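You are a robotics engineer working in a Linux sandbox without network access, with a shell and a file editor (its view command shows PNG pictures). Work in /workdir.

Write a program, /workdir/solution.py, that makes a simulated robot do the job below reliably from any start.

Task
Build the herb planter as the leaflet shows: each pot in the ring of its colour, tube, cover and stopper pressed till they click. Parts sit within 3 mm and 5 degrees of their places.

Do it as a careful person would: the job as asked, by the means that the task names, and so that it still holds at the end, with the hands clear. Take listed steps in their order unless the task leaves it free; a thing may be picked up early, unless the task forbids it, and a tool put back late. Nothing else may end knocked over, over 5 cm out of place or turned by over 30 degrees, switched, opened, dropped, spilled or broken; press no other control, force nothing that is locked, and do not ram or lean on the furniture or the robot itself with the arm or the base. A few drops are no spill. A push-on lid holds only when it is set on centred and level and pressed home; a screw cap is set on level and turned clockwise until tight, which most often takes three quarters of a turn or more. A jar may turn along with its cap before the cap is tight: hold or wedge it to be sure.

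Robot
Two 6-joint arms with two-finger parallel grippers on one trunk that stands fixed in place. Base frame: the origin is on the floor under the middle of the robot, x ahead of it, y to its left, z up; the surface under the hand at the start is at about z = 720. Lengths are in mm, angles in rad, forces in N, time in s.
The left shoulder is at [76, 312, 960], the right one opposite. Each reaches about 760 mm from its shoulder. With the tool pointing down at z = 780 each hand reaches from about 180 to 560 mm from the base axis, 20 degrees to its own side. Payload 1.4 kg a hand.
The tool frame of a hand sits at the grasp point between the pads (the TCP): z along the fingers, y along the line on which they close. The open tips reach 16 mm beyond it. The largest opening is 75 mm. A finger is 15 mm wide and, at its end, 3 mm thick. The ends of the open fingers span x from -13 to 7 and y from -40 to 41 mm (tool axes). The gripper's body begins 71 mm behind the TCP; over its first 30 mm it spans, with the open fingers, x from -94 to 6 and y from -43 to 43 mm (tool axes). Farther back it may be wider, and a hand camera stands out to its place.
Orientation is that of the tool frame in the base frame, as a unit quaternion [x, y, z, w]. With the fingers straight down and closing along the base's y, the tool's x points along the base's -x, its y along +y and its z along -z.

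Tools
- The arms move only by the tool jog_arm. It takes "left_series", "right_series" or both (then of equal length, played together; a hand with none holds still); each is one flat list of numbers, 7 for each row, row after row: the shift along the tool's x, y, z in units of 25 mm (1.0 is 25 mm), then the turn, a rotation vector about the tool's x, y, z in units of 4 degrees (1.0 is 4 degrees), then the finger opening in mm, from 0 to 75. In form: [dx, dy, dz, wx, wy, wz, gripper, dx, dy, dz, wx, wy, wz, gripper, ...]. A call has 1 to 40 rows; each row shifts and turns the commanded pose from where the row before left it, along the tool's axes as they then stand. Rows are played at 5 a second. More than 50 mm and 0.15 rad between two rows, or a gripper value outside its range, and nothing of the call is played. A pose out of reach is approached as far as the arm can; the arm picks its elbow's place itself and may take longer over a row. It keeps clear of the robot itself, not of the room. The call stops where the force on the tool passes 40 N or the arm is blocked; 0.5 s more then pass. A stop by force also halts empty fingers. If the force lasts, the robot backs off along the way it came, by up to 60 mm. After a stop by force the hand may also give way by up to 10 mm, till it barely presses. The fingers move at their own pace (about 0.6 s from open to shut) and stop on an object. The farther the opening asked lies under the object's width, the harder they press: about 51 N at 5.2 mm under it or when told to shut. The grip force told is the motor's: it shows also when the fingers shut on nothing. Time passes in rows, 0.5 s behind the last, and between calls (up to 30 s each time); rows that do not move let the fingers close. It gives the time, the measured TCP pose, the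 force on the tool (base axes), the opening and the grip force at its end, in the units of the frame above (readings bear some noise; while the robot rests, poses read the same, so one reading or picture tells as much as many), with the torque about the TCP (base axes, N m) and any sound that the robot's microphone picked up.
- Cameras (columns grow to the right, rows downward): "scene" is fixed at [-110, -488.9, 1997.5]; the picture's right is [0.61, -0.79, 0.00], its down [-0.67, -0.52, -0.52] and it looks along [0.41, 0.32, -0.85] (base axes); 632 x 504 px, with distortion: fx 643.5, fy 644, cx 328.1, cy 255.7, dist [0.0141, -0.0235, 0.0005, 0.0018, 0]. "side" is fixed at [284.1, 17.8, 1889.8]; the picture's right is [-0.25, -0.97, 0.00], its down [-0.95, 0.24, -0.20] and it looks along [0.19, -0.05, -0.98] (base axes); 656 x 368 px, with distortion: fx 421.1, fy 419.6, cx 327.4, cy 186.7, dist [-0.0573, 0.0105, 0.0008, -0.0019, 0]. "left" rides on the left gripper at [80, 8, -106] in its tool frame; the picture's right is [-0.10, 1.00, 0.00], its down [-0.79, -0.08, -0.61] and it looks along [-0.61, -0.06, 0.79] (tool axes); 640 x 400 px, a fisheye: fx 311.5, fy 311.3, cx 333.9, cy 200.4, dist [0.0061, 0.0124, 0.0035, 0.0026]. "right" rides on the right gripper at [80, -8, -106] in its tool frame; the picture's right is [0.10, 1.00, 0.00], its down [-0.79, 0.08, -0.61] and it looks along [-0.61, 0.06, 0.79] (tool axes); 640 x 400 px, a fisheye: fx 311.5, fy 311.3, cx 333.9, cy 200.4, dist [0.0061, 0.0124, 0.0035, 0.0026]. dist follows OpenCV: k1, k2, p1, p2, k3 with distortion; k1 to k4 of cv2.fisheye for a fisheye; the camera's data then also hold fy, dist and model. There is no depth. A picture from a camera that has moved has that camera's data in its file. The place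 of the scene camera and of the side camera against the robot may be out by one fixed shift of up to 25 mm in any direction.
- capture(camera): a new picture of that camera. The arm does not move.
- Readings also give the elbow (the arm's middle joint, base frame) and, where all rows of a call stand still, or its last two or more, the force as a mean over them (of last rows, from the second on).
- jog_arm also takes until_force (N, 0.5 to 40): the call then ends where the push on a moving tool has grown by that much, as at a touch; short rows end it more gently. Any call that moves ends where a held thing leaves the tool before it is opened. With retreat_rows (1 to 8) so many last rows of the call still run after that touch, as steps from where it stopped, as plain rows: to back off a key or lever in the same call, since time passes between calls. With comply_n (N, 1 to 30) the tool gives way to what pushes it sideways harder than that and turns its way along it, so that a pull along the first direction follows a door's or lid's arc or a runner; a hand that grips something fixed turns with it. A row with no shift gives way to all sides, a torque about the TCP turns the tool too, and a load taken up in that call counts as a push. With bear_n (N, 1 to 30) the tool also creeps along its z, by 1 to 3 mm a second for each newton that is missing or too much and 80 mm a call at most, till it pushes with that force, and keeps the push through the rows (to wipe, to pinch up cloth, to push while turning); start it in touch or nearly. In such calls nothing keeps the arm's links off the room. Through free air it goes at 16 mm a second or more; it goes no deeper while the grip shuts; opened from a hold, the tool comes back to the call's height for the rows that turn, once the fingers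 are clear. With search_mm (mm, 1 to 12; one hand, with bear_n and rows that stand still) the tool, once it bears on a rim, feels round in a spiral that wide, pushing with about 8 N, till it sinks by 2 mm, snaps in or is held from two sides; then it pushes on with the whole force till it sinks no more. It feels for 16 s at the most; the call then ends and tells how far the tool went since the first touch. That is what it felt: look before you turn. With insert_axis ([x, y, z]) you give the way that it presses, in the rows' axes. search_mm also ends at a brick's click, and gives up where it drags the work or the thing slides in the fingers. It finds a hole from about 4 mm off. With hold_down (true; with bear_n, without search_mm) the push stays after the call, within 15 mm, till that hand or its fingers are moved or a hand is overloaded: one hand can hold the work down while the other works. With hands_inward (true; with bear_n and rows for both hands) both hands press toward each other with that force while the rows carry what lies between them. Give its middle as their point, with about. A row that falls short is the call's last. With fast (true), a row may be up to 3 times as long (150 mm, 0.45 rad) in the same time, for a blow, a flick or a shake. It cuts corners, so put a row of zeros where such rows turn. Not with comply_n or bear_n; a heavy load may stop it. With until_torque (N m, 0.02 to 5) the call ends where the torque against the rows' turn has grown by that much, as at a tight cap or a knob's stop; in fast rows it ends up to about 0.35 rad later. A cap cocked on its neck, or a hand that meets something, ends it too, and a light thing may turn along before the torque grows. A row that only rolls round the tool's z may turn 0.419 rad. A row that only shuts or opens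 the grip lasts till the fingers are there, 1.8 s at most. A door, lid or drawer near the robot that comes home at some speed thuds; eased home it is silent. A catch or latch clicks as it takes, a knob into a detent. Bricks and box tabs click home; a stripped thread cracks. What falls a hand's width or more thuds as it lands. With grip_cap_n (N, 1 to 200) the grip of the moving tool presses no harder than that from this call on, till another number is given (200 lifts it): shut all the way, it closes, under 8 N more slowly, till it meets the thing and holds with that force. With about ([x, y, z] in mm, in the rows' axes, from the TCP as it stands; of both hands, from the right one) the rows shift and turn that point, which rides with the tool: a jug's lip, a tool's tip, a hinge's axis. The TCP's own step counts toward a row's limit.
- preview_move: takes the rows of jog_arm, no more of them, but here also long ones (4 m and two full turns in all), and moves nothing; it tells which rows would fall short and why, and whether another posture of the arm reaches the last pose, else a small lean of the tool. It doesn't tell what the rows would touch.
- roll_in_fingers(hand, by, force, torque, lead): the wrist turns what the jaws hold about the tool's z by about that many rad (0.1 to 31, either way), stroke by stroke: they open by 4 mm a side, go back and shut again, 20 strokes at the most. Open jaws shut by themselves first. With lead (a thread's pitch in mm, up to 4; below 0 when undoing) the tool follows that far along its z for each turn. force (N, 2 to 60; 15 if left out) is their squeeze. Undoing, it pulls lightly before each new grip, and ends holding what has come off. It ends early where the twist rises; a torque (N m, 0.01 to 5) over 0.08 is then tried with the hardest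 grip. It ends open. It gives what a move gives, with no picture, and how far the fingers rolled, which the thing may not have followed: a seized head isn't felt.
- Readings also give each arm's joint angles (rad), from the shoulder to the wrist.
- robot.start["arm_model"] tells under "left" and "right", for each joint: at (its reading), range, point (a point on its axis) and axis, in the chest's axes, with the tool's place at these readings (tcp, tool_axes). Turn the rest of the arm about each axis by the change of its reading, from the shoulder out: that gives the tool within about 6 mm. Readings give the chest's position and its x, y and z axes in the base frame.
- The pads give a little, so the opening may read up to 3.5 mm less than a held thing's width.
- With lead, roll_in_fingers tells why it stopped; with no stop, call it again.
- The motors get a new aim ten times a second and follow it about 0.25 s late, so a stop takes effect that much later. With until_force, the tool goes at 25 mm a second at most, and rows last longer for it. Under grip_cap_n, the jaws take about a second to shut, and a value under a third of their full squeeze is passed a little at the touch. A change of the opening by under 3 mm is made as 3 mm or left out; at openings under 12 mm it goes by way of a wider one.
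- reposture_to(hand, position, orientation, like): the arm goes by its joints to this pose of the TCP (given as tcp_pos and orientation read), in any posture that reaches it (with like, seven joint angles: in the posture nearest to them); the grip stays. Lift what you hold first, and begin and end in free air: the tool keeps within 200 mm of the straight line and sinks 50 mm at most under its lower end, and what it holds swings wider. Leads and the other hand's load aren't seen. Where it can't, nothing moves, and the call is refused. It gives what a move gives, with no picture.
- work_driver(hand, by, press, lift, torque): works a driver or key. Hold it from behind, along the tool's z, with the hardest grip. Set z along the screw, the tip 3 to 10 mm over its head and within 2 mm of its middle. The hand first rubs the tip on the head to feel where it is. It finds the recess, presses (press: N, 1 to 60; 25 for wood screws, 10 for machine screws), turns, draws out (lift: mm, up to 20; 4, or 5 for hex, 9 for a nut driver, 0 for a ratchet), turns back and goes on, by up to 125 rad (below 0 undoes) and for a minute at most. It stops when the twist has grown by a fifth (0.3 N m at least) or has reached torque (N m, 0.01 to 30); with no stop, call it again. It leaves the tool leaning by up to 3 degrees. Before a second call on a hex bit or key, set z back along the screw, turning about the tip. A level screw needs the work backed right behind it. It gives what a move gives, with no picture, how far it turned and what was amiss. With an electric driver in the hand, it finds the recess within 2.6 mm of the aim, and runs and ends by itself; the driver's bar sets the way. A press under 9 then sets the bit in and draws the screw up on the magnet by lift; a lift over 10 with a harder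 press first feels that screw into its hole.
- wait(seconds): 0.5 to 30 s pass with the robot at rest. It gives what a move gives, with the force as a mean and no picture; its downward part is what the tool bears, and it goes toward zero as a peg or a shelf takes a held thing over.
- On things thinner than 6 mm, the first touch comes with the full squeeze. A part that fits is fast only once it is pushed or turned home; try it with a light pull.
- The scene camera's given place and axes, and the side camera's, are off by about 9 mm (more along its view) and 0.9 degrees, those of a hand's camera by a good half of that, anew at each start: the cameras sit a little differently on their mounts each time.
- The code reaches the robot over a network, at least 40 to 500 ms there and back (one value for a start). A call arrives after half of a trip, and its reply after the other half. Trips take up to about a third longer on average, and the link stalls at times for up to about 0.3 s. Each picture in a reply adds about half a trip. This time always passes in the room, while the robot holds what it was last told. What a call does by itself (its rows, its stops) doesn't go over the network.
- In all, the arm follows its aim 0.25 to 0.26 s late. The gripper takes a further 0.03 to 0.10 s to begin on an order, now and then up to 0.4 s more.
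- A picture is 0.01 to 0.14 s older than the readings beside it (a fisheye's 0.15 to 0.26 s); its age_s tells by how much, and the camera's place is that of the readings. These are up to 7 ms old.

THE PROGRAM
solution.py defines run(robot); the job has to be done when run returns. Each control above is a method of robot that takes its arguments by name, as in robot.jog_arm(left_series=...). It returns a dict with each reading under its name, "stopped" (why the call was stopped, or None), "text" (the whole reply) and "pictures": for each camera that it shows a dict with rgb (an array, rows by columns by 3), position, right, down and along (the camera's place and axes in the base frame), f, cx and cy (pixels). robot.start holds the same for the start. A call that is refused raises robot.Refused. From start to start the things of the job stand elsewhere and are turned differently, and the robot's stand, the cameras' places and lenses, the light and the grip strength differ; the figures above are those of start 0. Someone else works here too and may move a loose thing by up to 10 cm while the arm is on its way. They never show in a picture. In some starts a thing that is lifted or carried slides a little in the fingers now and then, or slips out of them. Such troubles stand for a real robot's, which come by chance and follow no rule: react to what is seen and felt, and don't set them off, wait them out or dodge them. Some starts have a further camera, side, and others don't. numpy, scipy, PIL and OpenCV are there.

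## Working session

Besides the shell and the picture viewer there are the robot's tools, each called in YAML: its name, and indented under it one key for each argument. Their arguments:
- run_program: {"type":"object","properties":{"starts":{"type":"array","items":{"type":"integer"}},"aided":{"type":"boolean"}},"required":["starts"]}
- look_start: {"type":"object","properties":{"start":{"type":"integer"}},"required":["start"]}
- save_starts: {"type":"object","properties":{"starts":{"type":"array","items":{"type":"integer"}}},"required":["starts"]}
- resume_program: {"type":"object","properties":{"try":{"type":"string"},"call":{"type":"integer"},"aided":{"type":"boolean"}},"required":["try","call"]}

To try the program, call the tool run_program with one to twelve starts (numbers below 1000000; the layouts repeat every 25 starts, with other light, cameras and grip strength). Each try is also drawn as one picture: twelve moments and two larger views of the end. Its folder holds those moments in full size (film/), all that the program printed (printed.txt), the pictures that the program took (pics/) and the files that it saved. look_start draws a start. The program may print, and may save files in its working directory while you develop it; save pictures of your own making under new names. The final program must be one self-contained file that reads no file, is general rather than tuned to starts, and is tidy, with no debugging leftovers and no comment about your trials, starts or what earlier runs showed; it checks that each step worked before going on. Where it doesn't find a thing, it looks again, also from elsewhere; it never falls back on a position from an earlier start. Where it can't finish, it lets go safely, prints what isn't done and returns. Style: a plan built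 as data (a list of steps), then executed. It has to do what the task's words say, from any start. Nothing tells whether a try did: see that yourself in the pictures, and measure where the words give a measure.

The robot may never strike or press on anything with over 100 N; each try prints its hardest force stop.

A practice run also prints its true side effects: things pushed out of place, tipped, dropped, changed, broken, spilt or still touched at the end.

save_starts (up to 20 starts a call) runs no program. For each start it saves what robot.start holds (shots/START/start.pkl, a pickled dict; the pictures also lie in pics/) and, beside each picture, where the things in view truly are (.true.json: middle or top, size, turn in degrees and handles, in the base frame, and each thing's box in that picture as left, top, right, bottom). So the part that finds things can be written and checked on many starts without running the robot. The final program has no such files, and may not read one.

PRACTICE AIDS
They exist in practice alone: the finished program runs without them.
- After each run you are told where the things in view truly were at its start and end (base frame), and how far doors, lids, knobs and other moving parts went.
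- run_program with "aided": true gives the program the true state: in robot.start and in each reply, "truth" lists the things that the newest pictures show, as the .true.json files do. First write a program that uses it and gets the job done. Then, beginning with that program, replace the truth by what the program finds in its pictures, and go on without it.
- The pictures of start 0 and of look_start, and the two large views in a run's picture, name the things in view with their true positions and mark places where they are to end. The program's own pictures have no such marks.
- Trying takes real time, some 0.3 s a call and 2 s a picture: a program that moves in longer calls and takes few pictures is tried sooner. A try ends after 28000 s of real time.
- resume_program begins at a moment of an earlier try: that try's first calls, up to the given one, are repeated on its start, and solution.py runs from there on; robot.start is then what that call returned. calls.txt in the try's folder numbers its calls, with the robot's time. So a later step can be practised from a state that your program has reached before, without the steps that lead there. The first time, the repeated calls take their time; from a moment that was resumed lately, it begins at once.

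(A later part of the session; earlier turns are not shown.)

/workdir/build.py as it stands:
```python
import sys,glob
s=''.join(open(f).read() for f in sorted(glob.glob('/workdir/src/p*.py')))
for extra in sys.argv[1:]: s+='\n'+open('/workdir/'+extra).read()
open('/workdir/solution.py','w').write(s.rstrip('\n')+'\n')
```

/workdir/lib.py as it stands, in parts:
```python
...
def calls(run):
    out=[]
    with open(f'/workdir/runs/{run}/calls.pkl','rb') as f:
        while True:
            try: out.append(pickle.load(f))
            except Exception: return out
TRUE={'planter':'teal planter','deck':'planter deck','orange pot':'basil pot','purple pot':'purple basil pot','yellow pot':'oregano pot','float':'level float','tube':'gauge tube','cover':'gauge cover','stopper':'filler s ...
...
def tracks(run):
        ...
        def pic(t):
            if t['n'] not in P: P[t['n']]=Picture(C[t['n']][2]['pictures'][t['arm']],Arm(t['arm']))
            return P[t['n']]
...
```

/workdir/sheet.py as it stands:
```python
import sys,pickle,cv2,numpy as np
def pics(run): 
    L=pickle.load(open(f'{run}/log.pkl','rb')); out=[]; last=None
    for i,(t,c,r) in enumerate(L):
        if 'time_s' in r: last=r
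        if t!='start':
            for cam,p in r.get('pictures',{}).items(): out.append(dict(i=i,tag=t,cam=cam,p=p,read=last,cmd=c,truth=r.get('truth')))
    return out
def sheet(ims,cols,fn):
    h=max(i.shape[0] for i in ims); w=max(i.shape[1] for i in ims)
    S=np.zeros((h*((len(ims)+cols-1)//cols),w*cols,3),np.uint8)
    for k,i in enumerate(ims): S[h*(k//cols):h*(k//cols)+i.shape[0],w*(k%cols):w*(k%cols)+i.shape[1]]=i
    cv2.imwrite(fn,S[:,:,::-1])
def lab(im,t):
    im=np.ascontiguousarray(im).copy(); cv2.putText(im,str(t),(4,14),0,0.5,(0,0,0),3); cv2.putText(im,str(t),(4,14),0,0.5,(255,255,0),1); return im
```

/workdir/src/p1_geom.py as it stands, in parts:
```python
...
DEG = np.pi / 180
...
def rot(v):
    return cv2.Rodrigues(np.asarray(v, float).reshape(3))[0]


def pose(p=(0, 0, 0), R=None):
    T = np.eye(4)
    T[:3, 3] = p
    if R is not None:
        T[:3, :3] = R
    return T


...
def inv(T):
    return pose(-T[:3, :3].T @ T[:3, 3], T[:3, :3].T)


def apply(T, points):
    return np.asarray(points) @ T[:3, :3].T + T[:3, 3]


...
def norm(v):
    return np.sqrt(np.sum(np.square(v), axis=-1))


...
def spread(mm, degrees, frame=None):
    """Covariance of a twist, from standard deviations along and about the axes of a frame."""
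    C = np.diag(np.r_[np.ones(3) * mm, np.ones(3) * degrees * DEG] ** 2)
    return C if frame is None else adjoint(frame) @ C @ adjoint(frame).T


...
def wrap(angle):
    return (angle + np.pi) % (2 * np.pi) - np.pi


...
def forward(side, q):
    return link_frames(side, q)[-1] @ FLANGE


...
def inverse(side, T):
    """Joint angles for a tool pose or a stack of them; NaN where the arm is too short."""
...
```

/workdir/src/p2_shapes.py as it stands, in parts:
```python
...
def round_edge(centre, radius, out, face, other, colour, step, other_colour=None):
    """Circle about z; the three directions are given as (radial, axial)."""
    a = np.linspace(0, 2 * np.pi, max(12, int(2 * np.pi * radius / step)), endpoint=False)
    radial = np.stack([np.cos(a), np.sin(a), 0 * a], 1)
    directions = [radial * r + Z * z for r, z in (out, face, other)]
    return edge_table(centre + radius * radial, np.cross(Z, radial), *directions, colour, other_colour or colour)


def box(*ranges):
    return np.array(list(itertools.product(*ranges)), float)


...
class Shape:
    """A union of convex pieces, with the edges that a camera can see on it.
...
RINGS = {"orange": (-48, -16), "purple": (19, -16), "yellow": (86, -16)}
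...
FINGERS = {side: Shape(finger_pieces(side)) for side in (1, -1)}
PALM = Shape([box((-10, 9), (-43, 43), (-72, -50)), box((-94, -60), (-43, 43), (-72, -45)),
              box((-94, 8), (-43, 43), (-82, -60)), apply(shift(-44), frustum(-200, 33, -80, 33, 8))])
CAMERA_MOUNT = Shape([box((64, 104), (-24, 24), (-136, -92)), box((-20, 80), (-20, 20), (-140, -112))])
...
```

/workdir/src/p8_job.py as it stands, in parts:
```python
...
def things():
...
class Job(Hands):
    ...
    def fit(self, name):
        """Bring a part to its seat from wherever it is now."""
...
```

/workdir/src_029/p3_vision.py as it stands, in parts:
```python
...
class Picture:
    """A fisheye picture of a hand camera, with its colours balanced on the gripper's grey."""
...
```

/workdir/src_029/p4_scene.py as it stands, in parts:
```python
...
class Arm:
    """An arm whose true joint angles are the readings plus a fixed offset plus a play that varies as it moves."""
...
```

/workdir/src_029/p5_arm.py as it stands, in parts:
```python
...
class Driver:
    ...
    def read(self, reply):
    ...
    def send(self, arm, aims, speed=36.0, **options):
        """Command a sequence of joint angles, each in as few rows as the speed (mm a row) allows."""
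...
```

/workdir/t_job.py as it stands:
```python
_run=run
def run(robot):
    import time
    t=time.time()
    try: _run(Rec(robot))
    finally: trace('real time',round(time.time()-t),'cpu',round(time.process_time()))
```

```bash
cd /workdir && cat rec.py && cat > t_gl.py <<'E'
MODE=__MODE__
def run(robot):
    job=Job(robot); d=job.driver; arm=job.arms[0]; arm.grip=0
    last={}
    def T(name):
        for t in d.reply.get('truth') or []: last[t['name']]=t
        return last[name]
    def state():
        k=T('planter deck'); p=T('purple basil pot'); o=T('basil pot')
        D=pose(k['centre'],rot(Z*k['yaw']*DEG)); ring=apply(D,(19,-16,0))
        return np.array(p['centre'])-[ring[0],ring[1],841],p['tilt'],k,o
    base=forward(arm.side,arm.command); off=np.zeros(3); t0=d.reply['time_s']; ev=0
    def go(points,speed=36): d.send(arm,[inverse(arm.side,pose(off+p)@base) for p in points],speed)
    y0=state()[3]['yaw']
    for rep in range(MODE['reps']):
        depth=MODE['depths'][rep%len(MODE['depths'])]
        s=state()[0]
        if rep==0: off[:2]-=s[:2]; z0=s[2]
        a=np.linspace(0,2*np.pi*MODE['turns'],39)+rep
        r=MODE['r']+4-0.095*depth
        if MODE['kind']=='circle': go([(r*np.cos(b),r*np.sin(b),-depth-z0) for b in a])
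        if MODE['kind']=='dwell':
            go([(r*f*np.cos(rep*2.4),r*f*np.sin(rep*2.4),-depth-z0) for f in np.linspace(0,1,8)]); d.read(robot.wait(seconds=8))
        if MODE['kind']=='updown':
            go([(MODE['r']*np.cos(rep*2.4),MODE['r']*np.sin(rep*2.4),-z-z0) for z in list(np.linspace(0,38,6))*1+list(np.linspace(38,0,6))]*3)
        s,tilt,k,o=state()
        hop=abs(wrap((o['yaw']-y0)*DEG))>5*DEG or o['tilt']>3 or k['tilt']>0; y0=o['yaw']
        if hop or rep%10==0: print(rep,'t%d'%(d.reply['time_s']-t0),depth,s.round(1),tilt,k['centre'],k['tilt'],o['centre'],o['yaw'],'HOP'*hop)
        if k['centre'][2]>804 or o['tilt']>20: break
    print('end',rep,d.reply['time_s']-t0)
E
cat > gl.sh <<'E'
sed "s/__MODE__/$1/" t_gl.py > v/t_gl.py; python build.py v/t_gl.py
E
bash gl.sh "dict(kind='circle',reps=40,depths=(8,15,25,35),turns=1,r=2)"
```

```text
import pickle as _pk, traceback as _tb
np.set_printoptions(precision=2,suppress=True,linewidth=200)
class Rec:
    def __init__(s,r):
        s._r=r; s.start=r.start; s.Refused=r.Refused; s._f=open('calls.pkl','wb'); _pk.dump(('start',{},r.start),s._f); s._f.flush(); s.n=0; s.truth={t['name']:t for t in r.start.get('truth',[])}
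    def __getattr__(s,k):
        def f(**a):
            s.n+=1
            r=getattr(s._r,k)(**a); _pk.dump((k,a,r),s._f); s._f.flush()
            s.truth.update({t['name']:t for t in r.get('truth') or []})
            return r
        return f
_tf=None
def trace(*w):
    global _tf
    if _tf is None: _tf=open('trace.txt','w',buffering=1)
    print('[%d]'%(Rec.me.n if hasattr(Rec,'me') else 0),*w,file=_tf)
_i=Rec.__init__
def _init(s,r): _i(s,r); Rec.me=s
Rec.__init__=_init
_pi=Picture.__init__
def _pinit(s,d,arm): _pi(s,d,arm); s.n=Rec.me.n
Picture.__init__=_pinit
_tk=Scene.track; _kf=None
def _track(sc,pic,body):
    global _kf
    if _kf is None: _kf=open('tracks.pkl','wb')
    sc.follow(pic.arm,pic.joints); ex,H=sc.relative(pic.arm.camera,body); S=H@sc.P@H.T+spread(.5,.3,pose(body.shape.centre))+body.freedom(1)
    names={id(PALM):'PALM',id(CAMERA_MOUNT):'CAMERA_MOUNT',id(FINGERS[1]):'F1',id(FINGERS[-1]):'F-1',id(FOREARM):'FOREARM',id(WRIST):'WRIST',**{id(b.shape):b.name for b in sc.bodies.values()}}
    scr=[(names.get(id(s)),T,m) for s,T,m in sc.screens(pic,body)]
    q=_tk(sc,pic,body)
    if pic.n==Rec.me.n: _pk.dump(dict(n=pic.n,name=body.name,ex=ex,S=S,scr=scr,q=q,T=sc.relative(pic.arm.camera,body)[0],parent=getattr(body.parent,'name',None),arm=pic.arm.name),_kf); _kf.flush()
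    return q
Scene.track=_track
_TRUE={'planter':'teal planter','deck':'planter deck','orange pot':'basil pot','purple pot':'purple basil pot','yellow pot':'oregano pot','float':'level float','tube':'gauge tube','cover':'gauge cover','stopper':'filler stopper'}
_tr=trace
def trace(*w):
    if w[0]=='released' and Rec.me.truth:
        w+=tuple(' T:%s %s y%d t%d'%(n,t['centre'],t['yaw'],t['tilt']) for n in (w[1],PARTS[w[1]].host) for t in [Rec.me.truth.get(_TRUE[n])] if t)
    _tr(*w)
```

resume_program:
  try: "030_start13"
  call: 743
  aided: true

```text
start 13: the program ran to its end; ended at 1528 s after 40 calls; force stops 0; side effects: pl pot1 is still touched; picture: runs/031_start13/film.png
truly, at the start (base frame, mm): teal planter middle [515.0, 0.0, 755.0], turned -90.0 degrees; planter deck middle [270.0, -291.0, 751.0], turned 76.0 degrees; basil pot middle [415.0, 156.0, 778.0], turned 180.0 degrees; purple basil pot middle [650.0, 233.0, 746.0], turned -80.0 degrees; oregano pot middle [307.0, 220.0, 776.0], turned 180.0 degrees; level float middle [468.0, -311.0, 779.0], turned -96.0 degrees; gauge tube middle [513.0, -183.0, 744.0], turned 62.0 degrees; gauge cover middle [484.0, -363.0, 747.0], turned -164.0 degrees; filler stopper middle [338.0, 319.0, 741.0], turned 51.0 degrees; herb pot board middle [413.0, 281.0, 725.0], turned -88.0 degrees; planter parts board middle [390.0, -292.0, 734.0], turned -96.0 degrees; red towel middle [449.0, 552.0, 742.0], its own corners [[406.0, 447.0, 746.0], [538.0, 487.0, 723.0], [459.0, 514.0, 780.0], [350.0, 660.0, 723.0]], 19% lying open
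truly, at the end (base frame, mm): teal planter middle [380.0, -2.0, 755.0], turned -89.0 degrees; planter deck middle [379.0, -1.0, 803.0], turned -89.0 degrees; basil pot middle [362.0, 47.0, 800.0], turned 57.0 degrees; purple basil pot middle [363.0, -20.0, 803.0], turned -111.0 degrees; oregano pot middle [307.0, 220.0, 776.0], turned 180.0 degrees; level float middle [400.0, 99.0, 790.0], turned 35.0 degrees; gauge tube middle [399.0, 99.0, 780.0], turned 110.0 degrees; gauge cover middle [399.0, 99.0, 838.0], turned -73.0 degrees; filler stopper middle [349.0, 98.0, 800.0], turned 130.0 degrees; planter parts board middle [391.0, -293.0, 734.0], turned -96.0 degrees; herb pot board middle [413.0, 281.0, 725.0], turned -88.0 degrees; red towel middle [449.0, 552.0, 742.0], its own corners [[406.0, 447.0, 746.0], [538.0, 487.0, 723.0], [459.0, 514.0, 780.0], [350.0, 660.0, 723.0]], 19% lying open; planter leaflet middle [734.0, -254.0, 853.0], turned -79.0 degrees
0 t8 8 [  0.3   1.7 -14. ] 1 [380.0, -4.0, 803.0] 0 [365.0, 44.0, 800.0] -1.0 
7 t68 35 [ -1.  -1. -38.] 1 [382.0, -2.0, 803.0] 0 [365.0, 46.0, 800.0] 30.0 HOP
8 t77 8 [ -0.3   2.3 -15. ] 2 [379.0, -2.0, 803.0] 0 [362.0, 47.0, 800.0] 57.0 HOP
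10 t94 25 [ -0.3   1.3 -31. ] 1 [379.0, -2.0, 803.0] 0 [362.0, 47.0, 800.0] 57.0 
20 t180 8 [  0.7   0.3 -16. ] 2 [379.0, -2.0, 803.0] 0 [362.0, 47.0, 800.0] 57.0 
30 t266 25 [ -1.3   0.3 -30. ] 1 [379.0, -2.0, 803.0] 0 [362.0, 47.0, 800.0] 57.0 
end 39 344.29999999999995
```

```bash
cd /workdir && bash gl.sh "dict(kind='circle',reps=80,depths=(3,8,15,25),turns=1,r=5)"
```

```text
(no output)
```

resume_program:
  try: "030_start13"
  call: 743
  aided: true

```text
start 13: the program ran to its end; ended at 1244 s after 7 calls; force stops 0; side effects: pl pot1 is still touched; picture: runs/032_start13/film.png
truly, at the start (base frame, mm): teal planter middle [515.0, 0.0, 755.0], turned -90.0 degrees; planter deck middle [270.0, -291.0, 751.0], turned 76.0 degrees; basil pot middle [415.0, 156.0, 778.0], turned 180.0 degrees; purple basil pot middle [650.0, 233.0, 746.0], turned -80.0 degrees; oregano pot middle [307.0, 220.0, 776.0], turned 180.0 degrees; level float middle [468.0, -311.0, 779.0], turned -96.0 degrees; gauge tube middle [513.0, -183.0, 744.0], turned 62.0 degrees; gauge cover middle [484.0, -363.0, 747.0], turned -164.0 degrees; filler stopper middle [338.0, 319.0, 741.0], turned 51.0 degrees; herb pot board middle [413.0, 281.0, 725.0], turned -88.0 degrees; planter parts board middle [390.0, -292.0, 734.0], turned -96.0 degrees; red towel middle [449.0, 552.0, 742.0], its own corners [[406.0, 447.0, 746.0], [538.0, 487.0, 723.0], [459.0, 514.0, 780.0], [350.0, 660.0, 723.0]], 19% lying open
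truly, at the end (base frame, mm): teal planter middle [385.0, -3.0, 755.0], turned -94.0 degrees; planter deck middle [384.0, -3.0, 803.0], turned -94.0 degrees; basil pot middle [412.0, 48.0, 844.0], turned -65.0 degrees; purple basil pot middle [364.0, -20.0, 823.0], turned -110.0 degrees; oregano pot middle [307.0, 220.0, 776.0], turned 180.0 degrees; gauge tube middle [413.0, 95.0, 780.0], turned 105.0 degrees; gauge cover middle [413.0, 95.0, 838.0], turned -78.0 degrees; filler stopper middle [363.0, 98.0, 800.0], turned 125.0 degrees; planter parts board middle [391.0, -293.0, 734.0], turned -96.0 degrees; herb pot board middle [413.0, 281.0, 725.0], turned -88.0 degrees; red towel middle [449.0, 552.0, 742.0], its own corners [[406.0, 447.0, 746.0], [538.0, 487.0, 723.0], [459.0, 514.0, 780.0], [350.0, 660.0, 723.0]], 19% lying open; planter leaflet middle [734.0, -254.0, 853.0], turned -79.0 degrees
0 t8 3 [ 3.3  1.7 -6. ] 1 [380.0, -4.0, 803.0] 0 [365.0, 44.0, 800.0] -1.0 
4 t43 3 [ -2.7   1.7 -17. ] 1 [379.0, -4.0, 803.0] 0 [364.0, 45.0, 800.0] -14.0 HOP
6 t60 15 [ -2.7   0.8 -18. ] 8 [384.0, -3.0, 803.0] 0 [412.0, 48.0, 844.0] -65.0 HOP
end 6 60.299999999999955
```

```bash
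cd /workdir && bash gl.sh "dict(kind='updown',reps=60,depths=(3,),turns=1,r=4)"
```

```text
(no output)
```

resume_program:
  try: "030_start13"
  call: 743
  aided: true

```text
start 13: the program ran to its end; ended at 1664 s after 60 calls; force stops 0; side effects: pl pot1 is still touched; picture: runs/033_start13/film.png
truly, at the start (base frame, mm): teal planter middle [515.0, 0.0, 755.0], turned -90.0 degrees; planter deck middle [270.0, -291.0, 751.0], turned 76.0 degrees; basil pot middle [415.0, 156.0, 778.0], turned 180.0 degrees; purple basil pot middle [650.0, 233.0, 746.0], turned -80.0 degrees; oregano pot middle [307.0, 220.0, 776.0], turned 180.0 degrees; level float middle [468.0, -311.0, 779.0], turned -96.0 degrees; gauge tube middle [513.0, -183.0, 744.0], turned 62.0 degrees; gauge cover middle [484.0, -363.0, 747.0], turned -164.0 degrees; filler stopper middle [338.0, 319.0, 741.0], turned 51.0 degrees; herb pot board middle [413.0, 281.0, 725.0], turned -88.0 degrees; planter parts board middle [390.0, -292.0, 734.0], turned -96.0 degrees; red towel middle [449.0, 552.0, 742.0], its own corners [[406.0, 447.0, 746.0], [538.0, 487.0, 723.0], [459.0, 514.0, 780.0], [350.0, 660.0, 723.0]], 19% lying open
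truly, at the end (base frame, mm): teal planter middle [379.0, -4.0, 755.0], turned -91.0 degrees; planter deck middle [379.0, -3.0, 803.0], turned -91.0 degrees; basil pot middle [364.0, 45.0, 800.0], turned -2.0 degrees; purple basil pot middle [360.0, -23.0, 820.0], turned -117.0 degrees; oregano pot middle [307.0, 220.0, 776.0], turned 180.0 degrees; gauge tube middle [403.0, 96.0, 780.0], turned 108.0 degrees; gauge cover middle [403.0, 96.0, 838.0], turned -76.0 degrees; filler stopper middle [353.0, 97.0, 800.0], turned 128.0 degrees; planter parts board middle [391.0, -293.0, 734.0], turned -96.0 degrees; herb pot board middle [413.0, 281.0, 725.0], turned -88.0 degrees; red towel middle [449.0, 552.0, 742.0], its own corners [[406.0, 447.0, 746.0], [538.0, 487.0, 723.0], [459.0, 514.0, 780.0], [350.0, 660.0, 723.0]], 19% lying open; planter leaflet middle [734.0, -254.0, 853.0], turned -79.0 degrees
0 t8 3 [ -1.7  -1.3 -23. ] 2 [380.0, -4.0, 803.0] 0 [365.0, 44.0, 800.0] -1.0 
10 t88 3 [ -1.7  -1.3 -21. ] 1 [379.0, -4.0, 803.0] 0 [364.0, 45.0, 800.0] -1.0 
20 t168 3 [ -1.7  -0.3 -22. ] 1 [379.0, -3.0, 803.0] 0 [364.0, 45.0, 800.0] -1.0 
30 t248 3 [ -2.7  -0.3 -20. ] 1 [379.0, -3.0, 803.0] 0 [364.0, 45.0, 800.0] -1.0 
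40 t328 3 [ -1.7   0.7 -23. ] 2 [379.0, -3.0, 803.0] 0 [364.0, 45.0, 800.0] -1.0 
50 t408 3 [ -1.7  -1.3 -22. ] 3 [379.0, -3.0, 803.0] 0 [364.0, 45.0, 800.0] -1.0 
end 59 480.20000000000005
```

```bash
cd /workdir && bash gl.sh "dict(kind='dwell',reps=80,depths=(8,15,25,35),turns=1,r=4)"
```

```text
(no output)
```

resume_program:
  try: "030_start13"
  call: 743
  aided: true

```text
start 13: the program ran to its end; ended at 2077 s after 160 calls; force stops 0; side effects: pl pot1 is still touched; picture: runs/034_start13/film.png
truly, at the start (base frame, mm): teal planter middle [515.0, 0.0, 755.0], turned -90.0 degrees; planter deck middle [270.0, -291.0, 751.0], turned 76.0 degrees; basil pot middle [415.0, 156.0, 778.0], turned 180.0 degrees; purple basil pot middle [650.0, 233.0, 746.0], turned -80.0 degrees; oregano pot middle [307.0, 220.0, 776.0], turned 180.0 degrees; level float middle [468.0, -311.0, 779.0], turned -96.0 degrees; gauge tube middle [513.0, -183.0, 744.0], turned 62.0 degrees; gauge cover middle [484.0, -363.0, 747.0], turned -164.0 degrees; filler stopper middle [338.0, 319.0, 741.0], turned 51.0 degrees; herb pot board middle [413.0, 281.0, 725.0], turned -88.0 degrees; planter parts board middle [390.0, -292.0, 734.0], turned -96.0 degrees; red towel middle [449.0, 552.0, 742.0], its own corners [[406.0, 447.0, 746.0], [538.0, 487.0, 723.0], [459.0, 514.0, 780.0], [350.0, 660.0, 723.0]], 19% lying open
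truly, at the end (base frame, mm): teal planter middle [379.0, -4.0, 755.0], turned -91.0 degrees; planter deck middle [378.0, -3.0, 803.0], turned -91.0 degrees; basil pot middle [364.0, 45.0, 800.0], turned -16.0 degrees; purple basil pot middle [362.0, -21.0, 805.0], turned -116.0 degrees; oregano pot middle [307.0, 220.0, 776.0], turned 180.0 degrees; gauge tube middle [403.0, 96.0, 780.0], turned 107.0 degrees; gauge cover middle [403.0, 96.0, 838.0], turned -76.0 degrees; filler stopper middle [353.0, 97.0, 800.0], turned 128.0 degrees; planter parts board middle [391.0, -293.0, 734.0], turned -96.0 degrees; herb pot board middle [413.0, 281.0, 725.0], turned -88.0 degrees; red towel middle [449.0, 552.0, 742.0], its own corners [[406.0, 447.0, 746.0], [538.0, 487.0, 723.0], [459.0, 514.0, 780.0], [350.0, 660.0, 723.0]], 19% lying open; planter leaflet middle [734.0, -254.0, 853.0], turned -79.0 degrees
0 t11 8 [  0.3   1.7 -11. ] 1 [381.0, -5.0, 803.0] 0 [365.0, 44.0, 800.0] -1.0 
1 t22 15 [ -2.7   3.7 -18. ] 1 [379.0, -4.0, 803.0] 0 [364.0, 45.0, 800.0] -16.0 HOP
10 t123 25 [  0.3  -0.3 -29. ] 1 [378.0, -4.0, 803.0] 0 [364.0, 45.0, 800.0] -16.0 
20 t234 8 [ -1.7  -0.3 -22. ] 1 [378.0, -4.0, 803.0] 0 [364.0, 45.0, 800.0] -16.0 
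30 t346 25 [ -1.7   1.7 -31. ] 1 [378.0, -4.0, 803.0] 0 [364.0, 45.0, 800.0] -16.0 
40 t457 8 [ -1.7   2.7 -26. ] 2 [378.0, -4.0, 803.0] 0 [364.0, 45.0, 800.0] -16.0 
50 t569 25 [  1.3   2.7 -29. ] 1 [378.0, -4.0, 803.0] 0 [364.0, 45.0, 800.0] -16.0 
60 t680 8 [  1.3   0.7 -23. ] 2 [378.0, -4.0, 803.0] 0 [364.0, 45.0, 800.0] -16.0 
70 t792 25 [ -1.7   1.7 -32. ] 1 [378.0, -4.0, 803.0] 0 [364.0, 45.0, 800.0] -16.0 
end 79 893.0000000000002
```

```bash
cd /workdir && python build.py rec.py t_job.py && cat src/p3*
```

```text
# ----------------------------------------------------------------------------------------------- pictures

Fit = namedtuple("Fit", "pose information gradient quality seen")


class Picture:
    """A fisheye picture of a hand camera, with its colours balanced on the gripper's grey."""

    def __init__(self, data, arm):
        self.arm, self.joints, self.opening = arm, arm.joints, arm.opening
        self.focal = np.array([data["f"], data.get("fy", data["f"])])
        self.middle = np.array([data["cx"], data["cy"]])
        self.dist = np.array(data["dist"], float)
        rgb = data["rgb"].astype(np.float32)
        self.height, self.width = rgb.shape[:2]
        grey = np.median(rgb[-28:-2, self.width // 2 - 90:self.width // 2 + 110].reshape(-1, 3), 0) + 1
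        self.rgb = cv2.GaussianBlur(rgb * (grey.mean() / grey * [0.95, 1.0, 1.08]).astype(np.float32), (0, 0), 0.6)
        self.grey = float(grey.mean())
        self.smooth = cv2.GaussianBlur(self.rgb, (0, 0), 1.0)
        self.log = np.log(self.smooth + 20)
        self.maps = {}

    def bend(self, angle):
        return 1 + np.polyval(np.r_[self.dist[3::-1], 0], angle**2)

    def project(self, points):
        r = norm(points[..., :2]) + 1e-9
        angle = np.arctan2(r, points[..., 2])
        return points[..., :2] * (angle * self.bend(angle) / r)[..., None] * self.focal + self.middle

    def rays(self, pixels):
        m = (pixels - self.middle) / self.focal
        angle = r = norm(m) + 1e-9
        for _ in range(5):
            angle = r / self.bend(angle)
        return np.concatenate([m * (np.sin(angle) / r)[..., None], np.cos(angle)[..., None]], -1)

    def inside(self, pixels, border=5):
        within = np.all((pixels > border) & (pixels < [self.width - border, self.height - border]), -1)
        return within & (norm((pixels - self.middle) / self.focal) < 1.08)

    def likeness(self, rgb, colour, table=COLOUR_TABLE):
        """From 0 to 1, how well RGB values suit a row of a colour table."""
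        hue, half, sat_low, sat_high, dark, bright = np.moveaxis(table[colour], -1, 0)
        log = np.log(rgb + 8)
        a, b = log[..., 0] - log[..., 1], log[..., 2] - log[..., 1]
        saturation, light = np.hypot(a, b), np.log(rgb.mean(-1) / self.grey + 1e-3)
        off = np.abs((np.degrees(np.arctan2(b, a)) - hue + 180) % 360 - 180)
        return (ramp(half - off, -5, 5) * ramp(saturation - sat_low, -0.04, 0.04) * ramp(sat_high - saturation, -0.05, 0.05)
                * ramp(light - np.log(dark), -0.2, 0.2) * ramp(np.log(bright) - light, -0.2, 0.2))

    def colour_map(self, colour):
        if colour not in self.maps:
            self.maps[colour] = self.likeness(self.smooth, colour)
        return self.maps[colour]

    def trace(self, T, edges):
        """Pixels and outward normals of the edges of a shape at the pose T in the camera's frame."""
        points = edges[:, POINT]
        pixels, ahead, beside = self.project(apply(T, [points, points + 0.3 * edges[:, TANGENT],
                                                       points + 0.3 * edges[:, OUT]]))
        normals = unit(ahead - pixels)[:, ::-1] * [1, -1]
        return pixels, normals * np.sign(np.sum((beside - pixels) * normals, 1))[:, None]

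    def match(self, outlines, normals, colours, gap, hidden=None):
        """How well each outline (pixels) separates the shape's colours from their surroundings."""
        limit = [self.width - 1, self.height - 1]
        inner, outer = (np.clip(outlines + (s * gap * normals + 0.5), 0, limit).astype(int).T for s in (-1, 1))
        like = np.zeros(inner.shape[1:], np.float32)
        for colour in np.unique(colours):
            rows = colours == colour
            like[rows] = self.colour_map(int(colour))[inner[1][rows], inner[0][rows]]
        contrast = norm(self.log[inner[1], inner[0]] - self.log[outer[1], outer[0]])
        unseen = ~self.inside(outlines).T
        if hidden is not None:
            unseen |= hidden[outer[1], outer[0]] | hidden[inner[1], inner[0]]
        return np.where(unseen, 0.25, like * contrast / (contrast + 0.15)).mean(0)

    def find_edges(self, pixels, normals, colours, reach):
        """Distance along each normal to the best edge, its contrast and the colour likeness inside it."""
        t = np.arange(-reach - 3, reach + 3.01, 0.5)
        profile = 0
        for aside in (-1, 0, 1):
            at = ((pixels + aside * normals[:, ::-1] * [1, -1])[:, None] + t[:, None] * normals[:, None]).astype(np.float32)
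            profile = profile + cv2.remap(self.rgb, at, None, cv2.INTER_LINEAR, borderMode=cv2.BORDER_REPLICATE) / 3
        like, shaded = (self.likeness(profile, colours.astype(int)[:, None], table) for table in (COLOUR_TABLE, SHADED_TABLE))
        slope = norm(profile[:, 7:-3] - profile[:, 3:-7])
        contrast = slope / (profile[:, 5:-5].mean(-1) + 20)
        beyond, like, t = like[:, 10:], np.maximum(like, 0.45 * shaded), t[5:-5]
        within = np.maximum(like[:, :-10], like[:, 2:-8])
        score = contrast / (contrast + 0.4) * (0.1 + within) * (1.4 - beyond) * np.exp(-0.5 * (t / reach) ** 2)
        peak = (slope[:, 1:-1] >= slope[:, :-2]) & (slope[:, 1:-1] > slope[:, 2:])
        i, k = np.arange(len(pixels)), np.argmax(score[:, 1:-1] * peak, 1) + 1
        a, b, c = slope[i, k - 1], slope[i, k], slope[i, k + 1]
        fine = np.clip(0.5 * (a - c) / np.minimum(a - 2 * b + c, -1e-6), -1, 1)
        return t[k] + 0.5 * fine, contrast[i, k] * peak[i, k - 1], within[i, k]

    @staticmethod
    def screened(points, screens):
        """Which points lie behind one of the screens, each a (shape, pose, margin)."""
        hidden = np.zeros(len(points), bool)
        for shape, where, margin in screens:
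            back = inv(where)
            local = apply(back, points)
            near = norm(np.cross(unit(local - back[:3, 3]), shape.centre - back[:3, 3])) < shape.radius + 2 * margin
            if near.any():
                hidden[near] |= shape.first_hit(back[:3, 3], local[near], margin) < 1
        return hidden

    def hidden_map(self, screens):
        v, u = np.mgrid[2:self.height + 2:4, 2:self.width + 2:4]
        hidden = self.screened(150 * self.rays(np.stack([u.ravel(), v.ravel()], 1)), screens)
        return np.kron(hidden.reshape(u.shape), np.ones((4, 4), bool))

    def visible_edges(self, shape, T, screens):
        """The outline of a shape as far as it shows, and which fraction of it that is."""
        edges = shape.unhidden_outline(inv(T)[:3, 3])
        points = apply(T, edges[:, POINT])
        seen = self.inside(self.project(points)) & ~self.screened(points, screens)
        return edges[seen], seen.sum() / max(1, len(seen))

    def slide(self, shape, T, screens, window):
        """Move a pose across the line of sight to where its outline matches best."""
        edges, _ = self.visible_edges(shape, T, screens)
        if len(edges) < 8:
            return T
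        step = max(2.0, window / 10)
        offsets = step * np.array(list(itertools.product(np.arange(-(window // step), window // step + 1), repeat=2)))
        edges = edges[::1 + len(edges) // 120]
        pixels, normals = self.trace(T, edges)
        score = self.match(pixels + offsets[:, None], normals, edges[:, COLOUR], 1 + 0.75 * step)
        offset = offsets[np.argmax(score - 0.05 * (norm(offsets) / window) ** 2)]
        centre = apply(T, edges[:, POINT].mean(0))
        return pose(self.rays(self.project(centre) + offset) * norm(centre) - centre) @ T

    def shading(self, shape, T, screens, size=40):
        """From 0 to 1, how well the brightness within a shape's outline follows the directions of its faces."""
        centre, back = apply(T, shape.centre), inv(T)
        radius = shape.radius * self.focal[0] / norm(centre)
        pixels = self.project(centre) + np.array(list(itertools.product(np.linspace(-radius, radius, size), repeat=2)))
        points = self.rays(pixels) * norm(centre)
        normals = shape.normals_seen(back[:3, 3], apply(back, points)).reshape(size, size, 3)
        used = cv2.erode(normals.any(-1).astype(np.uint8), np.ones((5, 5), np.uint8)).ravel() > 0
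        used &= self.inside(pixels) & ~self.screened(points, screens)
        if used.sum() < 100:
            return 0.5
        light = np.log(cv2.remap(self.rgb, pixels[None, used].astype(np.float32), None, cv2.INTER_LINEAR)[0].mean(-1) + 10)
        normals = cv2.GaussianBlur(normals, (0, 0), max(0.5, 0.4 * size / radius)).reshape(-1, 3)[used]
        terms = np.column_stack([normals, np.ones(len(normals))])
        unexplained = light - terms @ np.linalg.lstsq(terms, light, rcond=None)[0]
        return 1 - unexplained.var() / (light.var() + 0.02**2)

    def fit(self, shape, expected, covariance, screens, start=None, reaches=(6, 5, 4, 3, 2, 2)):
        """Pose of a shape in the camera's frame from its edges; None if too little of it shows."""
        T = expected if start is None else start
        prior = np.zeros((7, 7))
        prior[:6, :6], prior[6, 6] = np.linalg.inv(covariance), 1 / 0.3**2
        for reach in reaches:
            edges, seen = self.visible_edges(shape, T, screens)
            if len(edges) < 12:
                return None
            pixels, normals = self.trace(T, edges)
            gap, contrast, like = self.find_edges(pixels, normals, edges[:, COLOUR], reach)
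            nudged = self.project(apply(T, edges[:, POINT] + 0.1 * np.eye(3)[:, None]))
            slope = np.sum((nudged - pixels) * normals, -1).T / 0.1
            J = np.column_stack([slope, np.cross(edges[:, POINT], slope), np.ones(len(edges))])
            trust = ramp(contrast, 0.03, 0.2) * (0.1 + 0.9 * like) * min(1, 50 / len(edges)) / 0.45**2
            error, step = np.r_[untwist(inv(expected) @ T), 0], np.zeros(7)
            for scale in (reach, 0.5 * reach, 0.35 * reach):
                weight = trust / (1 + ((gap - J @ step) / scale) ** 2) ** 2
                A, b = J.T * weight @ J, J.T * weight @ gap
                step = np.linalg.solve(A + prior, b - prior @ error)
            T = T @ twist(step[:6])
        good = (np.abs(gap - J @ step) < np.maximum(1, 0.55 * norm(slope))) * ramp(contrast, 0.03, 0.08) * ramp(like, 0.1, 0.5)
        bias = A[:6, 6] / (A[6, 6] + prior[6, 6])
        information = A[:6, :6] - np.outer(bias, A[:6, 6])
        quality = good.mean() * (0.8 + 0.2 * ramp(self.shading(shape, T, screens), 0.25, 0.7) if shape.stubby else 1)
        return Fit(T, information, b[:6] - bias * b[6] - information @ step[:6], quality, seen)
```

```bash
cd /workdir && cat src/p4*
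```

```text
# ---------------------------------------------------------------------------------- what is known of the scene

OFFSET_SD, PLAY_SD = 1.4 * DEG, 0.2 * DEG
TRACKED, FOUND, SURE = 0.55, 0.65, 0.8  # qualities of a fit
CONVINCING = 0.62  # score of a search
AREA = (190, 705), (-720, 620)


class Body:
    """A thing whose pose is estimated in its parent's frame (no parent: the base frame; no pose: not found yet).

    It is first looked for in its area.  The slack (mm) is how far its shape may differ from the model.  The floor is
    the height that it stands on, if that is known; the top is the height at which it bears other things, if it does.
    """

    def __init__(self, name, shape, area=AREA, slack=0.2, fixed=False, floor=None, top=None):
        self.name, self.shape, self.area, self.slack = name, shape, area, slack
        self.fixed, self.floor, self.top = fixed, floor, top
        self.parent = self.local = self.states = None
        self.round, self.misses, self.locked = isinstance(shape, Lathe), 0, False

    @property
    def placed(self):
        return self.local is not None and (not isinstance(self.parent, Body) or self.parent.placed)

    @property
    def holder(self):
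        """The arm that carries it, if any, even by way of another body."""
        return self.parent.holder if isinstance(self.parent, Body) else self.parent

    @property
    def rolls(self):
        return self.round and self.placed and self.parent is None and abs(self.local[2, 2]) < 0.5

    def doubt(self, mm, degrees):
        """Covariance of its pose from standard deviations along and about its parent's axes."""
        return spread(mm, degrees, pose(self.shape.centre, self.local[:3, :3].T))

    def freedom(self, mm):
        """Covariance of a shift that it can have made: on the table it stays level, in a hand it may swivel."""
        if self.parent is None:
            return self.doubt((mm, mm, 0.05 * mm), (0.03 * mm, 0.03 * mm, min(1.2, 80 / self.shape.radius) * mm))
        if isinstance(self.parent, Arm):
            return self.doubt((0.6 * mm, 0.1 * mm, 0.6 * mm), (0.3 * mm, 1.2 * mm, 0.3 * mm))
        return self.doubt(0.3 * mm, 0.4 * mm)


class Arm:
    """An arm whose true joint angles are the readings plus a fixed offset plus a play that varies as it moves."""

    def __init__(self, name):
        self.name, self.side = name, SIDE[name]
        self.camera = Body(name + " camera", None)
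        self.error = np.zeros(12)
        self.states = self.joints = self.command = self.opening = self.grip = None

    @property
    def correction(self):
        return self.error[:6] + self.error[6:]

    @property
    def tool(self):
        return forward(self.side, self.joints + self.correction)

    def reading_for(self, T):
        return inverse(self.side, T) - self.correction

    def nominal_mount(self):
        s = self.side
        U, _, V = np.linalg.svd([[-0.098 * s, -0.7866, -0.610], [0.9951, -0.0785 * s, -0.059 * s], [0, -0.613, 0.790]])
        return pose((79.5, 7.65 * s, -106.3), U @ V)


class Scene:
    """One Kalman filter for the arms' errors, the cameras' mounts and the poses of all things."""

    def __init__(self, arms, bodies):
        self.arms, self.bodies = arms, {body.name: body for body in bodies}
        self.posed = bodies + [arm.camera for arm in arms]
        size = 0
        for item in arms + self.posed:
            item.states = slice(size, size + (12 if item in arms else 6))
            size = item.states.stop
        self.P = np.zeros((size, size))
        for arm in arms:
            self.P[arm.states, arm.states] = np.diag(np.repeat([OFFSET_SD, PLAY_SD], 6) ** 2)
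            self.put(arm.camera, arm, arm.nominal_mount(), spread(5, 0.35))

    def __getitem__(self, name):
        return self.bodies[name]

    def known(self):
        return [body for body in self.bodies.values() if body.placed]

    def frame(self, item):
        """Pose of an arm's tool or of a body, and the base-frame twist that each state's error gives it."""
        if item is None or isinstance(item, Arm):
            J = np.zeros((6, len(self.P)))
            if item is not None:
                J[:, item.states] = np.tile(joint_twists(item.side, item.joints + item.correction), 2)
            return (np.eye(4) if item is None else item.tool), J
        T, J = self.frame(item.parent)
        T = T @ item.local
        J[:, item.states] = adjoint(T)
        return T, J

    def where(self, item):
        if item is None or isinstance(item, Arm):
            return np.eye(4) if item is None else item.tool
        return self.where(item.parent) @ item.local

    def relative(self, viewer, item):
        (A, JA), (B, JB) = self.frame(viewer), self.frame(item)
        return inv(A) @ B, adjoint(inv(B)) @ (JB - JA)

    def put(self, body, parent, local, covariance):
        body.parent, body.local = parent, local
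        self.P[body.states, :] = self.P[:, body.states] = 0
        self.P[body.states, body.states] = covariance

    def lay(self, body, where, mm):
        """Note that a body was left on the table at about this pose."""
        self.put(body, None, where, 0)
        self.loosen(body, body.doubt(0.7, 0.3 if body.floor else 2) + body.freedom(mm))

    def attach(self, body, parent, mm, degrees):
        """Keep a body where it is but let it ride on another parent, with some fresh doubt about its pose."""
        body.local, H = self.relative(parent, body)
        body.parent, rows = parent, H @ self.P
        self.P[body.states, :], self.P[:, body.states] = rows, rows.T
        self.P[body.states, body.states] = rows @ H.T
        self.loosen(body, body.doubt(mm, degrees))

    def loosen(self, body, covariance):
        self.P[body.states, body.states] += covariance

    def save(self):
        return self.P.copy(), [(arm.error.copy(), arm.joints) for arm in self.arms], [(b.parent, b.local) for b in self.posed]

    def recall(self, saved):
        self.P = saved[0].copy()
        for arm, (error, joints) in zip(self.arms, saved[1]):
            arm.error, arm.joints = error.copy(), joints
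        for body, (parent, local) in zip(self.posed, saved[2]):
            body.parent, body.local = parent, local

    def follow(self, arm, joints):
        """Take a new joint reading; what was learnt of the play fades as the arm moves."""
        keep = 1.0 if arm.joints is None else np.exp(-np.abs(joints - arm.joints).max() / 0.15)
        play = slice(arm.states.start + 6, arm.states.stop)
        arm.joints = joints
        arm.error[6:] *= keep
        self.P[play, :] *= keep
        self.P[:, play] *= keep
        self.P[play, play] += np.eye(6) * (1 - keep**2) * PLAY_SD**2

    def strain(self, arm):
        """Note that an arm has met or left a load, which changes its play."""
        play = slice(arm.states.start + 6, arm.states.stop)
        self.P[play, play] += np.eye(6) * (0.6 * PLAY_SD) ** 2

    def update(self, H, information, gradient):
        gain = self.P @ H.T @ np.linalg.inv(np.eye(6) + information @ H @ self.P @ H.T)
        change = gain @ gradient
        self.P -= gain @ information @ H @ self.P
        self.P = (self.P + self.P.T) / 2
        for arm in self.arms:
            arm.error += change[arm.states]
        for body in self.posed:
            if body.local is not None:
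                body.local = body.local @ twist(change[body.states])

    def expect(self, body, local, point, mm, degrees):
        """Tell the filter a body's pose in its parent's frame, give or take so much along and about the parent's axes."""
        local = spun_like(local, body.local) if body.round else local
        information = np.linalg.inv(spread(mm, degrees, inv(body.local) @ pose(point)))
        H = np.zeros((6, len(self.P)))
        H[:, body.states] = np.eye(6)
        self.update(H, information, information @ untwist(inv(body.local) @ local))

    def gripper_screens(self, arm, opening, back):
        T = back @ arm.tool
        return [(PALM, T, 2.0)] + [(shape, T @ shift(y=side * opening / 2), 1.2) for side, shape in FINGERS.items()]

    def screens(self, picture, body):
        """All that may hide a body in a picture."""
        back = inv(self.where(picture.arm.camera))
        screens = self.gripper_screens(picture.arm, picture.opening, back)
        for arm in self.arms:
            if arm is not picture.arm:
                screens += self.gripper_screens(arm, arm.opening, back) + [(CAMERA_MOUNT, back @ arm.tool, 0.0)]
        return screens + [(other.shape, back @ self.where(other), 1.0) for other in self.known()
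                          if other is not body and "board" not in other.name]

    def absorb(self, picture, item, shape, fit):
        """Let a fit correct the estimate.  A good fit that is far off means that the thing has shifted."""
        expected, H = self.relative(picture.arm.camera, item)
        gradient = fit.information @ untwist(inv(expected) @ fit.pose) + fit.gradient
        slack = getattr(item, "slack", 0.15) * (1 + 6 * max(0, 0.9 - fit.quality))
        sight = np.r_[shape.centre - inv(fit.pose)[:3, 3], 0, 0, 0] * 0.5 * slack / shape.radius
        misfit = spread(slack, slack / shape.radius / DEG, pose(shape.centre)) + np.outer(sight, sight)
        soften = np.linalg.inv(np.eye(6) + fit.information @ misfit)
        information, gradient = soften @ fit.information, soften @ gradient
        movable = isinstance(item, Body) and not item.fixed and not item.locked and fit.quality > FOUND
        for mm in (0, 2, 5, 12) if movable else (0,):
            extra = item.freedom(mm) if mm else np.zeros((6, 6))
            S = H @ self.P @ H.T + extra
            pull = np.linalg.solve(np.eye(6) + information @ S, gradient)
            trace("chi", item.name, mm, round(pull @ S @ pull), round(fit.quality, 2))
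            if pull @ S @ pull < (14 if movable and mm < 12 else 30):
                if mm:
                    self.loosen(item, extra)
                self.update(H, information, gradient)
                return True
        return False

    def calibrate(self, picture):
        """Find the camera's mount from the open fingers."""
        shape = open_fingers_shape(picture.opening)
        expected, H = self.relative(picture.arm.camera, picture.arm)
        fits = []
        for depth in (0.93, 1.0, 1.07):
            start = picture.slide(shape, pose(expected[:3, 3] * depth, expected[:3, :3]), [], 36)
            fits.append(picture.fit(shape, expected, H @ self.P @ H.T + spread(3, 0.1), [], start))
        best = max(fits, key=lambda fit: fit.quality if fit else 0)
        return best is not None and best.quality > FOUND and self.absorb(picture, picture.arm, shape, best)

    def track(self, picture, body):
        """Refine a body's pose where it is expected.  Gives the fit's quality: 0 if it isn't there, None if unseen."""
        self.follow(picture.arm, picture.joints)
        shape, screens = body.shape, self.screens(picture, body)
        expected, H = self.relative(picture.arm.camera, body)
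        distance = norm(apply(expected, shape.centre))
        edges, seen = picture.visible_edges(shape, expected, screens)
        if len(edges) < 14 or seen < (0.12 if body.parent else 0.25) or distance > 330 + 2 * shape.radius:
            return None
        centred = adjoint(pose(-shape.centre))
        fits = []
        for mm in (1,) if body.fixed or body.locked else (1, 5):
            S = H @ self.P @ H.T + spread(0.5, 0.3, pose(shape.centre)) + body.freedom(mm)
            window = np.sqrt(np.linalg.eigvalsh((centred @ S @ centred.T)[:3, :3])[-1]) * 2.5 * picture.focal[0] / distance
            fit = picture.fit(shape, expected, S, screens, picture.slide(shape, expected, screens, min(45, window + 3)))
            fits += [fit] if fit else []
            if fit and fit.quality > SURE:
                break
        best = max(fits, key=lambda fit: fit.quality - 0.03 * (fit is not fits[0]), default=None)
        if best and best.quality > TRACKED and self.absorb(picture, body, shape, best):
            return best.quality
        return 0 if seen > 0.45 else None

    def ground(self, points):
        """Height of what is under each point, and how sure that is."""
        height, doubt = np.full(len(points), TABLE), np.full(len(points), 0.7)
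        for body in self.known():
            if body.top:
                local = apply(inv(self.where(body)), points)
                outside = (np.abs(local[:, :2]) - body.shape.corners[:, :2].max(0)).max(1)
                height[outside < 0] = body.top
                doubt[np.abs(outside) < 35] = 4.0
        return height, doubt

    def guesses(self, picture, body, area):
        """Resting poses of a body that suit a picture, as (score, pose), the best first."""
        shape, (colour, key, radius) = body.shape, body.shape.key
        camera = self.where(picture.arm.camera)
        back = inv(camera)
        hidden = picture.hidden_map(self.gripper_screens(picture.arm, picture.opening, back))
        total = cv2.integral(picture.colour_map(COLOUR_INDEX[colour]) * ~hidden)
        step = float(np.clip(shape.radius / 15, 2.5, 8))
        grid = box(np.arange(*area[0], step), np.arange(*area[1], step), (TABLE,))
        grid = grid[norm(grid - camera[:3, 3]) < 480 + shape.radius]
        grid[:, 2] = body.floor or self.ground(grid)[0]
        found = []
        for rest, yaws in shape.rests:
            rest = pose(-apply(rest, key) * [1, 1, 0]) @ rest
            spots = apply(back, grid + apply(rest, key))
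            pixels, half = picture.project(spots), np.maximum(2, radius * picture.focal[0] / norm(spots))
            (u0, v0), (u1, v1) = (np.clip(pixels + s * half[:, None], 0, [picture.width, picture.height]).astype(int).T
                                  for s in (-1, 1))
            share = (total[v1, u1] - total[v0, u1] - total[v1, u0] + total[v0, u0]) / (2 * half) ** 2
            likely = picture.inside(pixels) & (share > 0.08)
            tiles = np.floor(grid[:, :2] / (16 * step)) @ [1, 1000]
            for tile in np.unique(tiles[likely]):
                chosen = np.flatnonzero(likely & (tiles == tile))
                places = grid[chosen[share[chosen] > 0.6 * share[chosen].max()]]
                middle = places.mean(0)
                for yaw in yaws:
                    placed = turn(Z, yaw) @ rest
                    T = back @ pose(middle) @ placed
                    edges = shape.outline(inv(T)[:3, 3])
                    edges = edges[::1 + len(edges) // 56]
                    points = apply(T, edges[:, POINT]) + ((places - middle) @ camera[:3, :3])[:, None]
                    gap = 1.5 + 0.6 * step * picture.focal[0] / norm(apply(T, shape.centre))
                    score = picture.match(picture.project(points), picture.trace(T, edges)[1], edges[:, COLOUR], gap, hidden)
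                    found.append((score.max(), pose(places[score.argmax()]) @ placed))
        distinct = []
        for score, T in sorted(found, key=lambda guess: -guess[0])[:80]:
            probe = apply(T, shape.corners[[0, -1]])
            if score > 0.3 and all(norm(probe - apply(U, shape.corners[[0, -1]])).max() > 5 * step for _, U in distinct):
                distinct.append((score, T))
        return distinct[:5]

    def resting_doubt(self, body, T):
        """Covariance of the pose of a body that was guessed to rest at T."""
        centre = apply(T, body.shape.centre)
        height, tilt = self.ground(centre[None])[1][0], 1.0 if T[2, 2] > 0.99 else 4.0
        if body.floor:
            height, tilt = 0.7, 0.3
        elif body.name == "deck":
            height, tilt = 3.0, 3.0
        return spread((25, 25, max(height, 0.5 * tilt)), (tilt, tilt, 15), inv(T) @ pose(centre))

    def sightings(self, picture, body, area):
        """Fits of a resting body anywhere in a picture, as (merit, guessed pose, picture, fit)."""
        self.follow(picture.arm, picture.joints)
        camera, J = self.frame(picture.arm.camera)
        screens = self.screens(picture, body)
        for _, T in self.guesses(picture, body, area):
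            H = adjoint(inv(T)) @ J
            fit = picture.fit(body.shape, inv(camera) @ T, H @ self.P @ H.T + self.resting_doubt(body, T), screens,
                              reaches=(8, 7, 6, 5, 4, 3, 2, 2))
            if fit and fit.quality > FOUND and fit.seen > 0.3 and self.has_room(body, camera @ fit.pose):
                yield fit.quality * min(1, 0.6 + 0.5 * fit.seen) - norm(fit.pose[:3, 3]) / 4000, T, picture, fit

    def search(self, pictures, body, area=AREA):
        """Look for a body in some pictures and put it where they agree best; tells how well they do, 0 if it is not found."""
        before = self.save()
        body.parent = body.local = None
        found = sorted((s for picture in pictures for s in self.sightings(picture, body, area)), key=lambda s: -s[0])
        best, tried = (0, before), []
        for _, T, picture, fit in found:
            probe = apply(T, [body.shape.centre, body.shape.centre + 40 * Z, body.shape.corners[0]])[:2 + (body.name == "deck")]
            if len(tried) == 5 or any(norm(probe - other).max() < 16 for other in tried):
                continue
            tried.append(probe)
            self.recall(before)
            self.follow(picture.arm, picture.joints)
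            self.put(body, None, T, self.resting_doubt(body, T))
            if self.absorb(picture, body, body.shape, fit):
                marks = [fit.quality] + [self.track(other, body) for other in pictures if other is not picture]
                score = sum(max(mark, 0.35) - TRACKED for mark in marks if mark is not None)
                trace("candidate", body.name, probe[0].round(), T[:3, 2].round(1), round(float(score), 2), [m and round(float(m), 2) for m in marks])
                best = max(best, (score, self.save()), key=lambda option: option[0])
        self.recall(best[1])
        return best[0]

    def sketch(self, pictures, body):
        """Find a big, coarsely known thing without letting it change any other estimate."""
        before = self.save()
        if self.search(pictures, body, body.area):
            where = body.local
            self.recall(before)
            self.put(body, None, where, 0)

    def has_room(self, body, T):
        """False for a sighting that runs into another thing, which would be that thing or its rim mistaken for this one."""
        centre = apply(T, body.shape.centre)
        return all(other.shape.distance(apply(inv(self.where(other)), centre)) > (0 if other.round else 6) for other in self.known()
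                   if other is not body and (other.round or other.name == "planter" and body.round))
```

```bash
cd /workdir && export OMP_NUM_THREADS=1; awk -F'[][]' '$2>=749' runs/030_start13/trace.txt | grep "observe" | grep "orange pot" | sed "s/observe \(left\|right\).*'orange pot': \([0-9.A-Za-z]*\).*/\2/" | tr '\n' ' '; echo; sed -n 40,60p lib.py; cat > br.py <<'E'
from lib import *
import sys
def bare(colour):
    shape=Shape([box((-1,1),(-1,1),(-1,1))],[round_edge((*RINGS[colour],0),23.5,(-1,0),(0,1),(0,1),colour,3)])
    shape.unhidden_outline=lambda eye:shape.edges
    return shape
SH={'PALM':PALM,'CAMERA_MOUNT':CAMERA_MOUNT,'F1':FINGERS[1],'F-1':FINGERS[-1],**{b.name:b.shape for b in things()}}
for run in sys.argv[1:]:
    C=calls(run); res={True:[],False:[]}; arm=Arm('left'); arm.opening=0
    for t in tracks(run):
        if t['name']!='deck' or not t['q'] or t['n']<len(C)*0.6: continue
        r=C[t['n']][2]; pic=Picture(r['pictures'][t['arm']],arm); TT={x['name']:x for x in r['truth']}
        if 'planter deck' not in TT: continue
        d=TT['planter deck']; D=pose(d['centre'],rot(Z*d['yaw']*DEG))
        for c in RINGS:
            p=TT.get(TRUE[c+' pot']); dist=norm(apply(inv(D),p['centre'])[:2]-RINGS[c]) if p else 999
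            seated=dist<4 and p['centre'][2]<804
            if not seated and dist<60: continue
            scr=[(SH[n],T,m) for n,T,m in t['scr'] if n!=c+' pot']
            f=pic.fit(bare(c),t['T'],spread(0.4,0.1),scr,reaches=(2,2))
            if f and f.seen>0.6 and norm(apply(t['T'],(*RINGS[c],0)))<260: res[seated].append(f.quality)
    print(run,{k:(len(v),np.percentile(v,[0,5,50,95,100]).round(2)) for k,v in res.items() if v})
E
python br.py 030_start13 030_start4 030_start15 029_start8
```

```text
[749] 0.77 [762] 0.81 [767] 0.75 [771] 0 [775] 0 [780] 0 [783] 0 [793] 0 [797] 0 [801] 0 [804] 0 [811] 0 [814] 0 [821] 0 [826] 0 [830] 0 [838] 0 [842] 0 [856] 0 [887] 0 [891] 0 [895] 0.56 [899] 0 [903] 0 [907] 0 [911] 0 [915] 0.56 [960] 0 [977] 0 [981] 0 [987] 0 [992] 0 [996] 0 [1000] 0 [1082] 0 [1086] 0.58 [1090] 0.59 [1095] 0 [1099] 0 [1103] 0 
def tracks(run):
    C=calls(run); out=[]; P={}
    SH={'PALM':PALM,'CAMERA_MOUNT':CAMERA_MOUNT,'F1':FINGERS[1],'F-1':FINGERS[-1],'FOREARM':FOREARM,'WRIST':WRIST,**{b.name:b.shape for b in things()}}
    class T(dict):
        @property
        def pic(t):
            if t['n'] not in P: P[t['n']]=Picture(C[t['n']][2]['pictures'][t['arm']],Arm(t['arm']))
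            return P[t['n']]
    with open(f'/workdir/runs/{run}/tracks.pkl','rb') as f:
        while True:
            try: t=T(pickle.load(f))
            except Exception: return out
            t['scr']=[(SH[n],P_,m) for n,P_,m in t['scr'] if n in SH]; t['shape']=SH.get(t['name']); t['run']=run; out.append(t)Traceback (most recent call last):
  File "/workdir/br.py", line 19, in <module>
    scr=[(SH[n],T,m) for n,T,m in t['scr'] if n!=c+' pot']
          ~~^^^
KeyError: <lib.Shape object at 0x7f5aad4a56d0>
```

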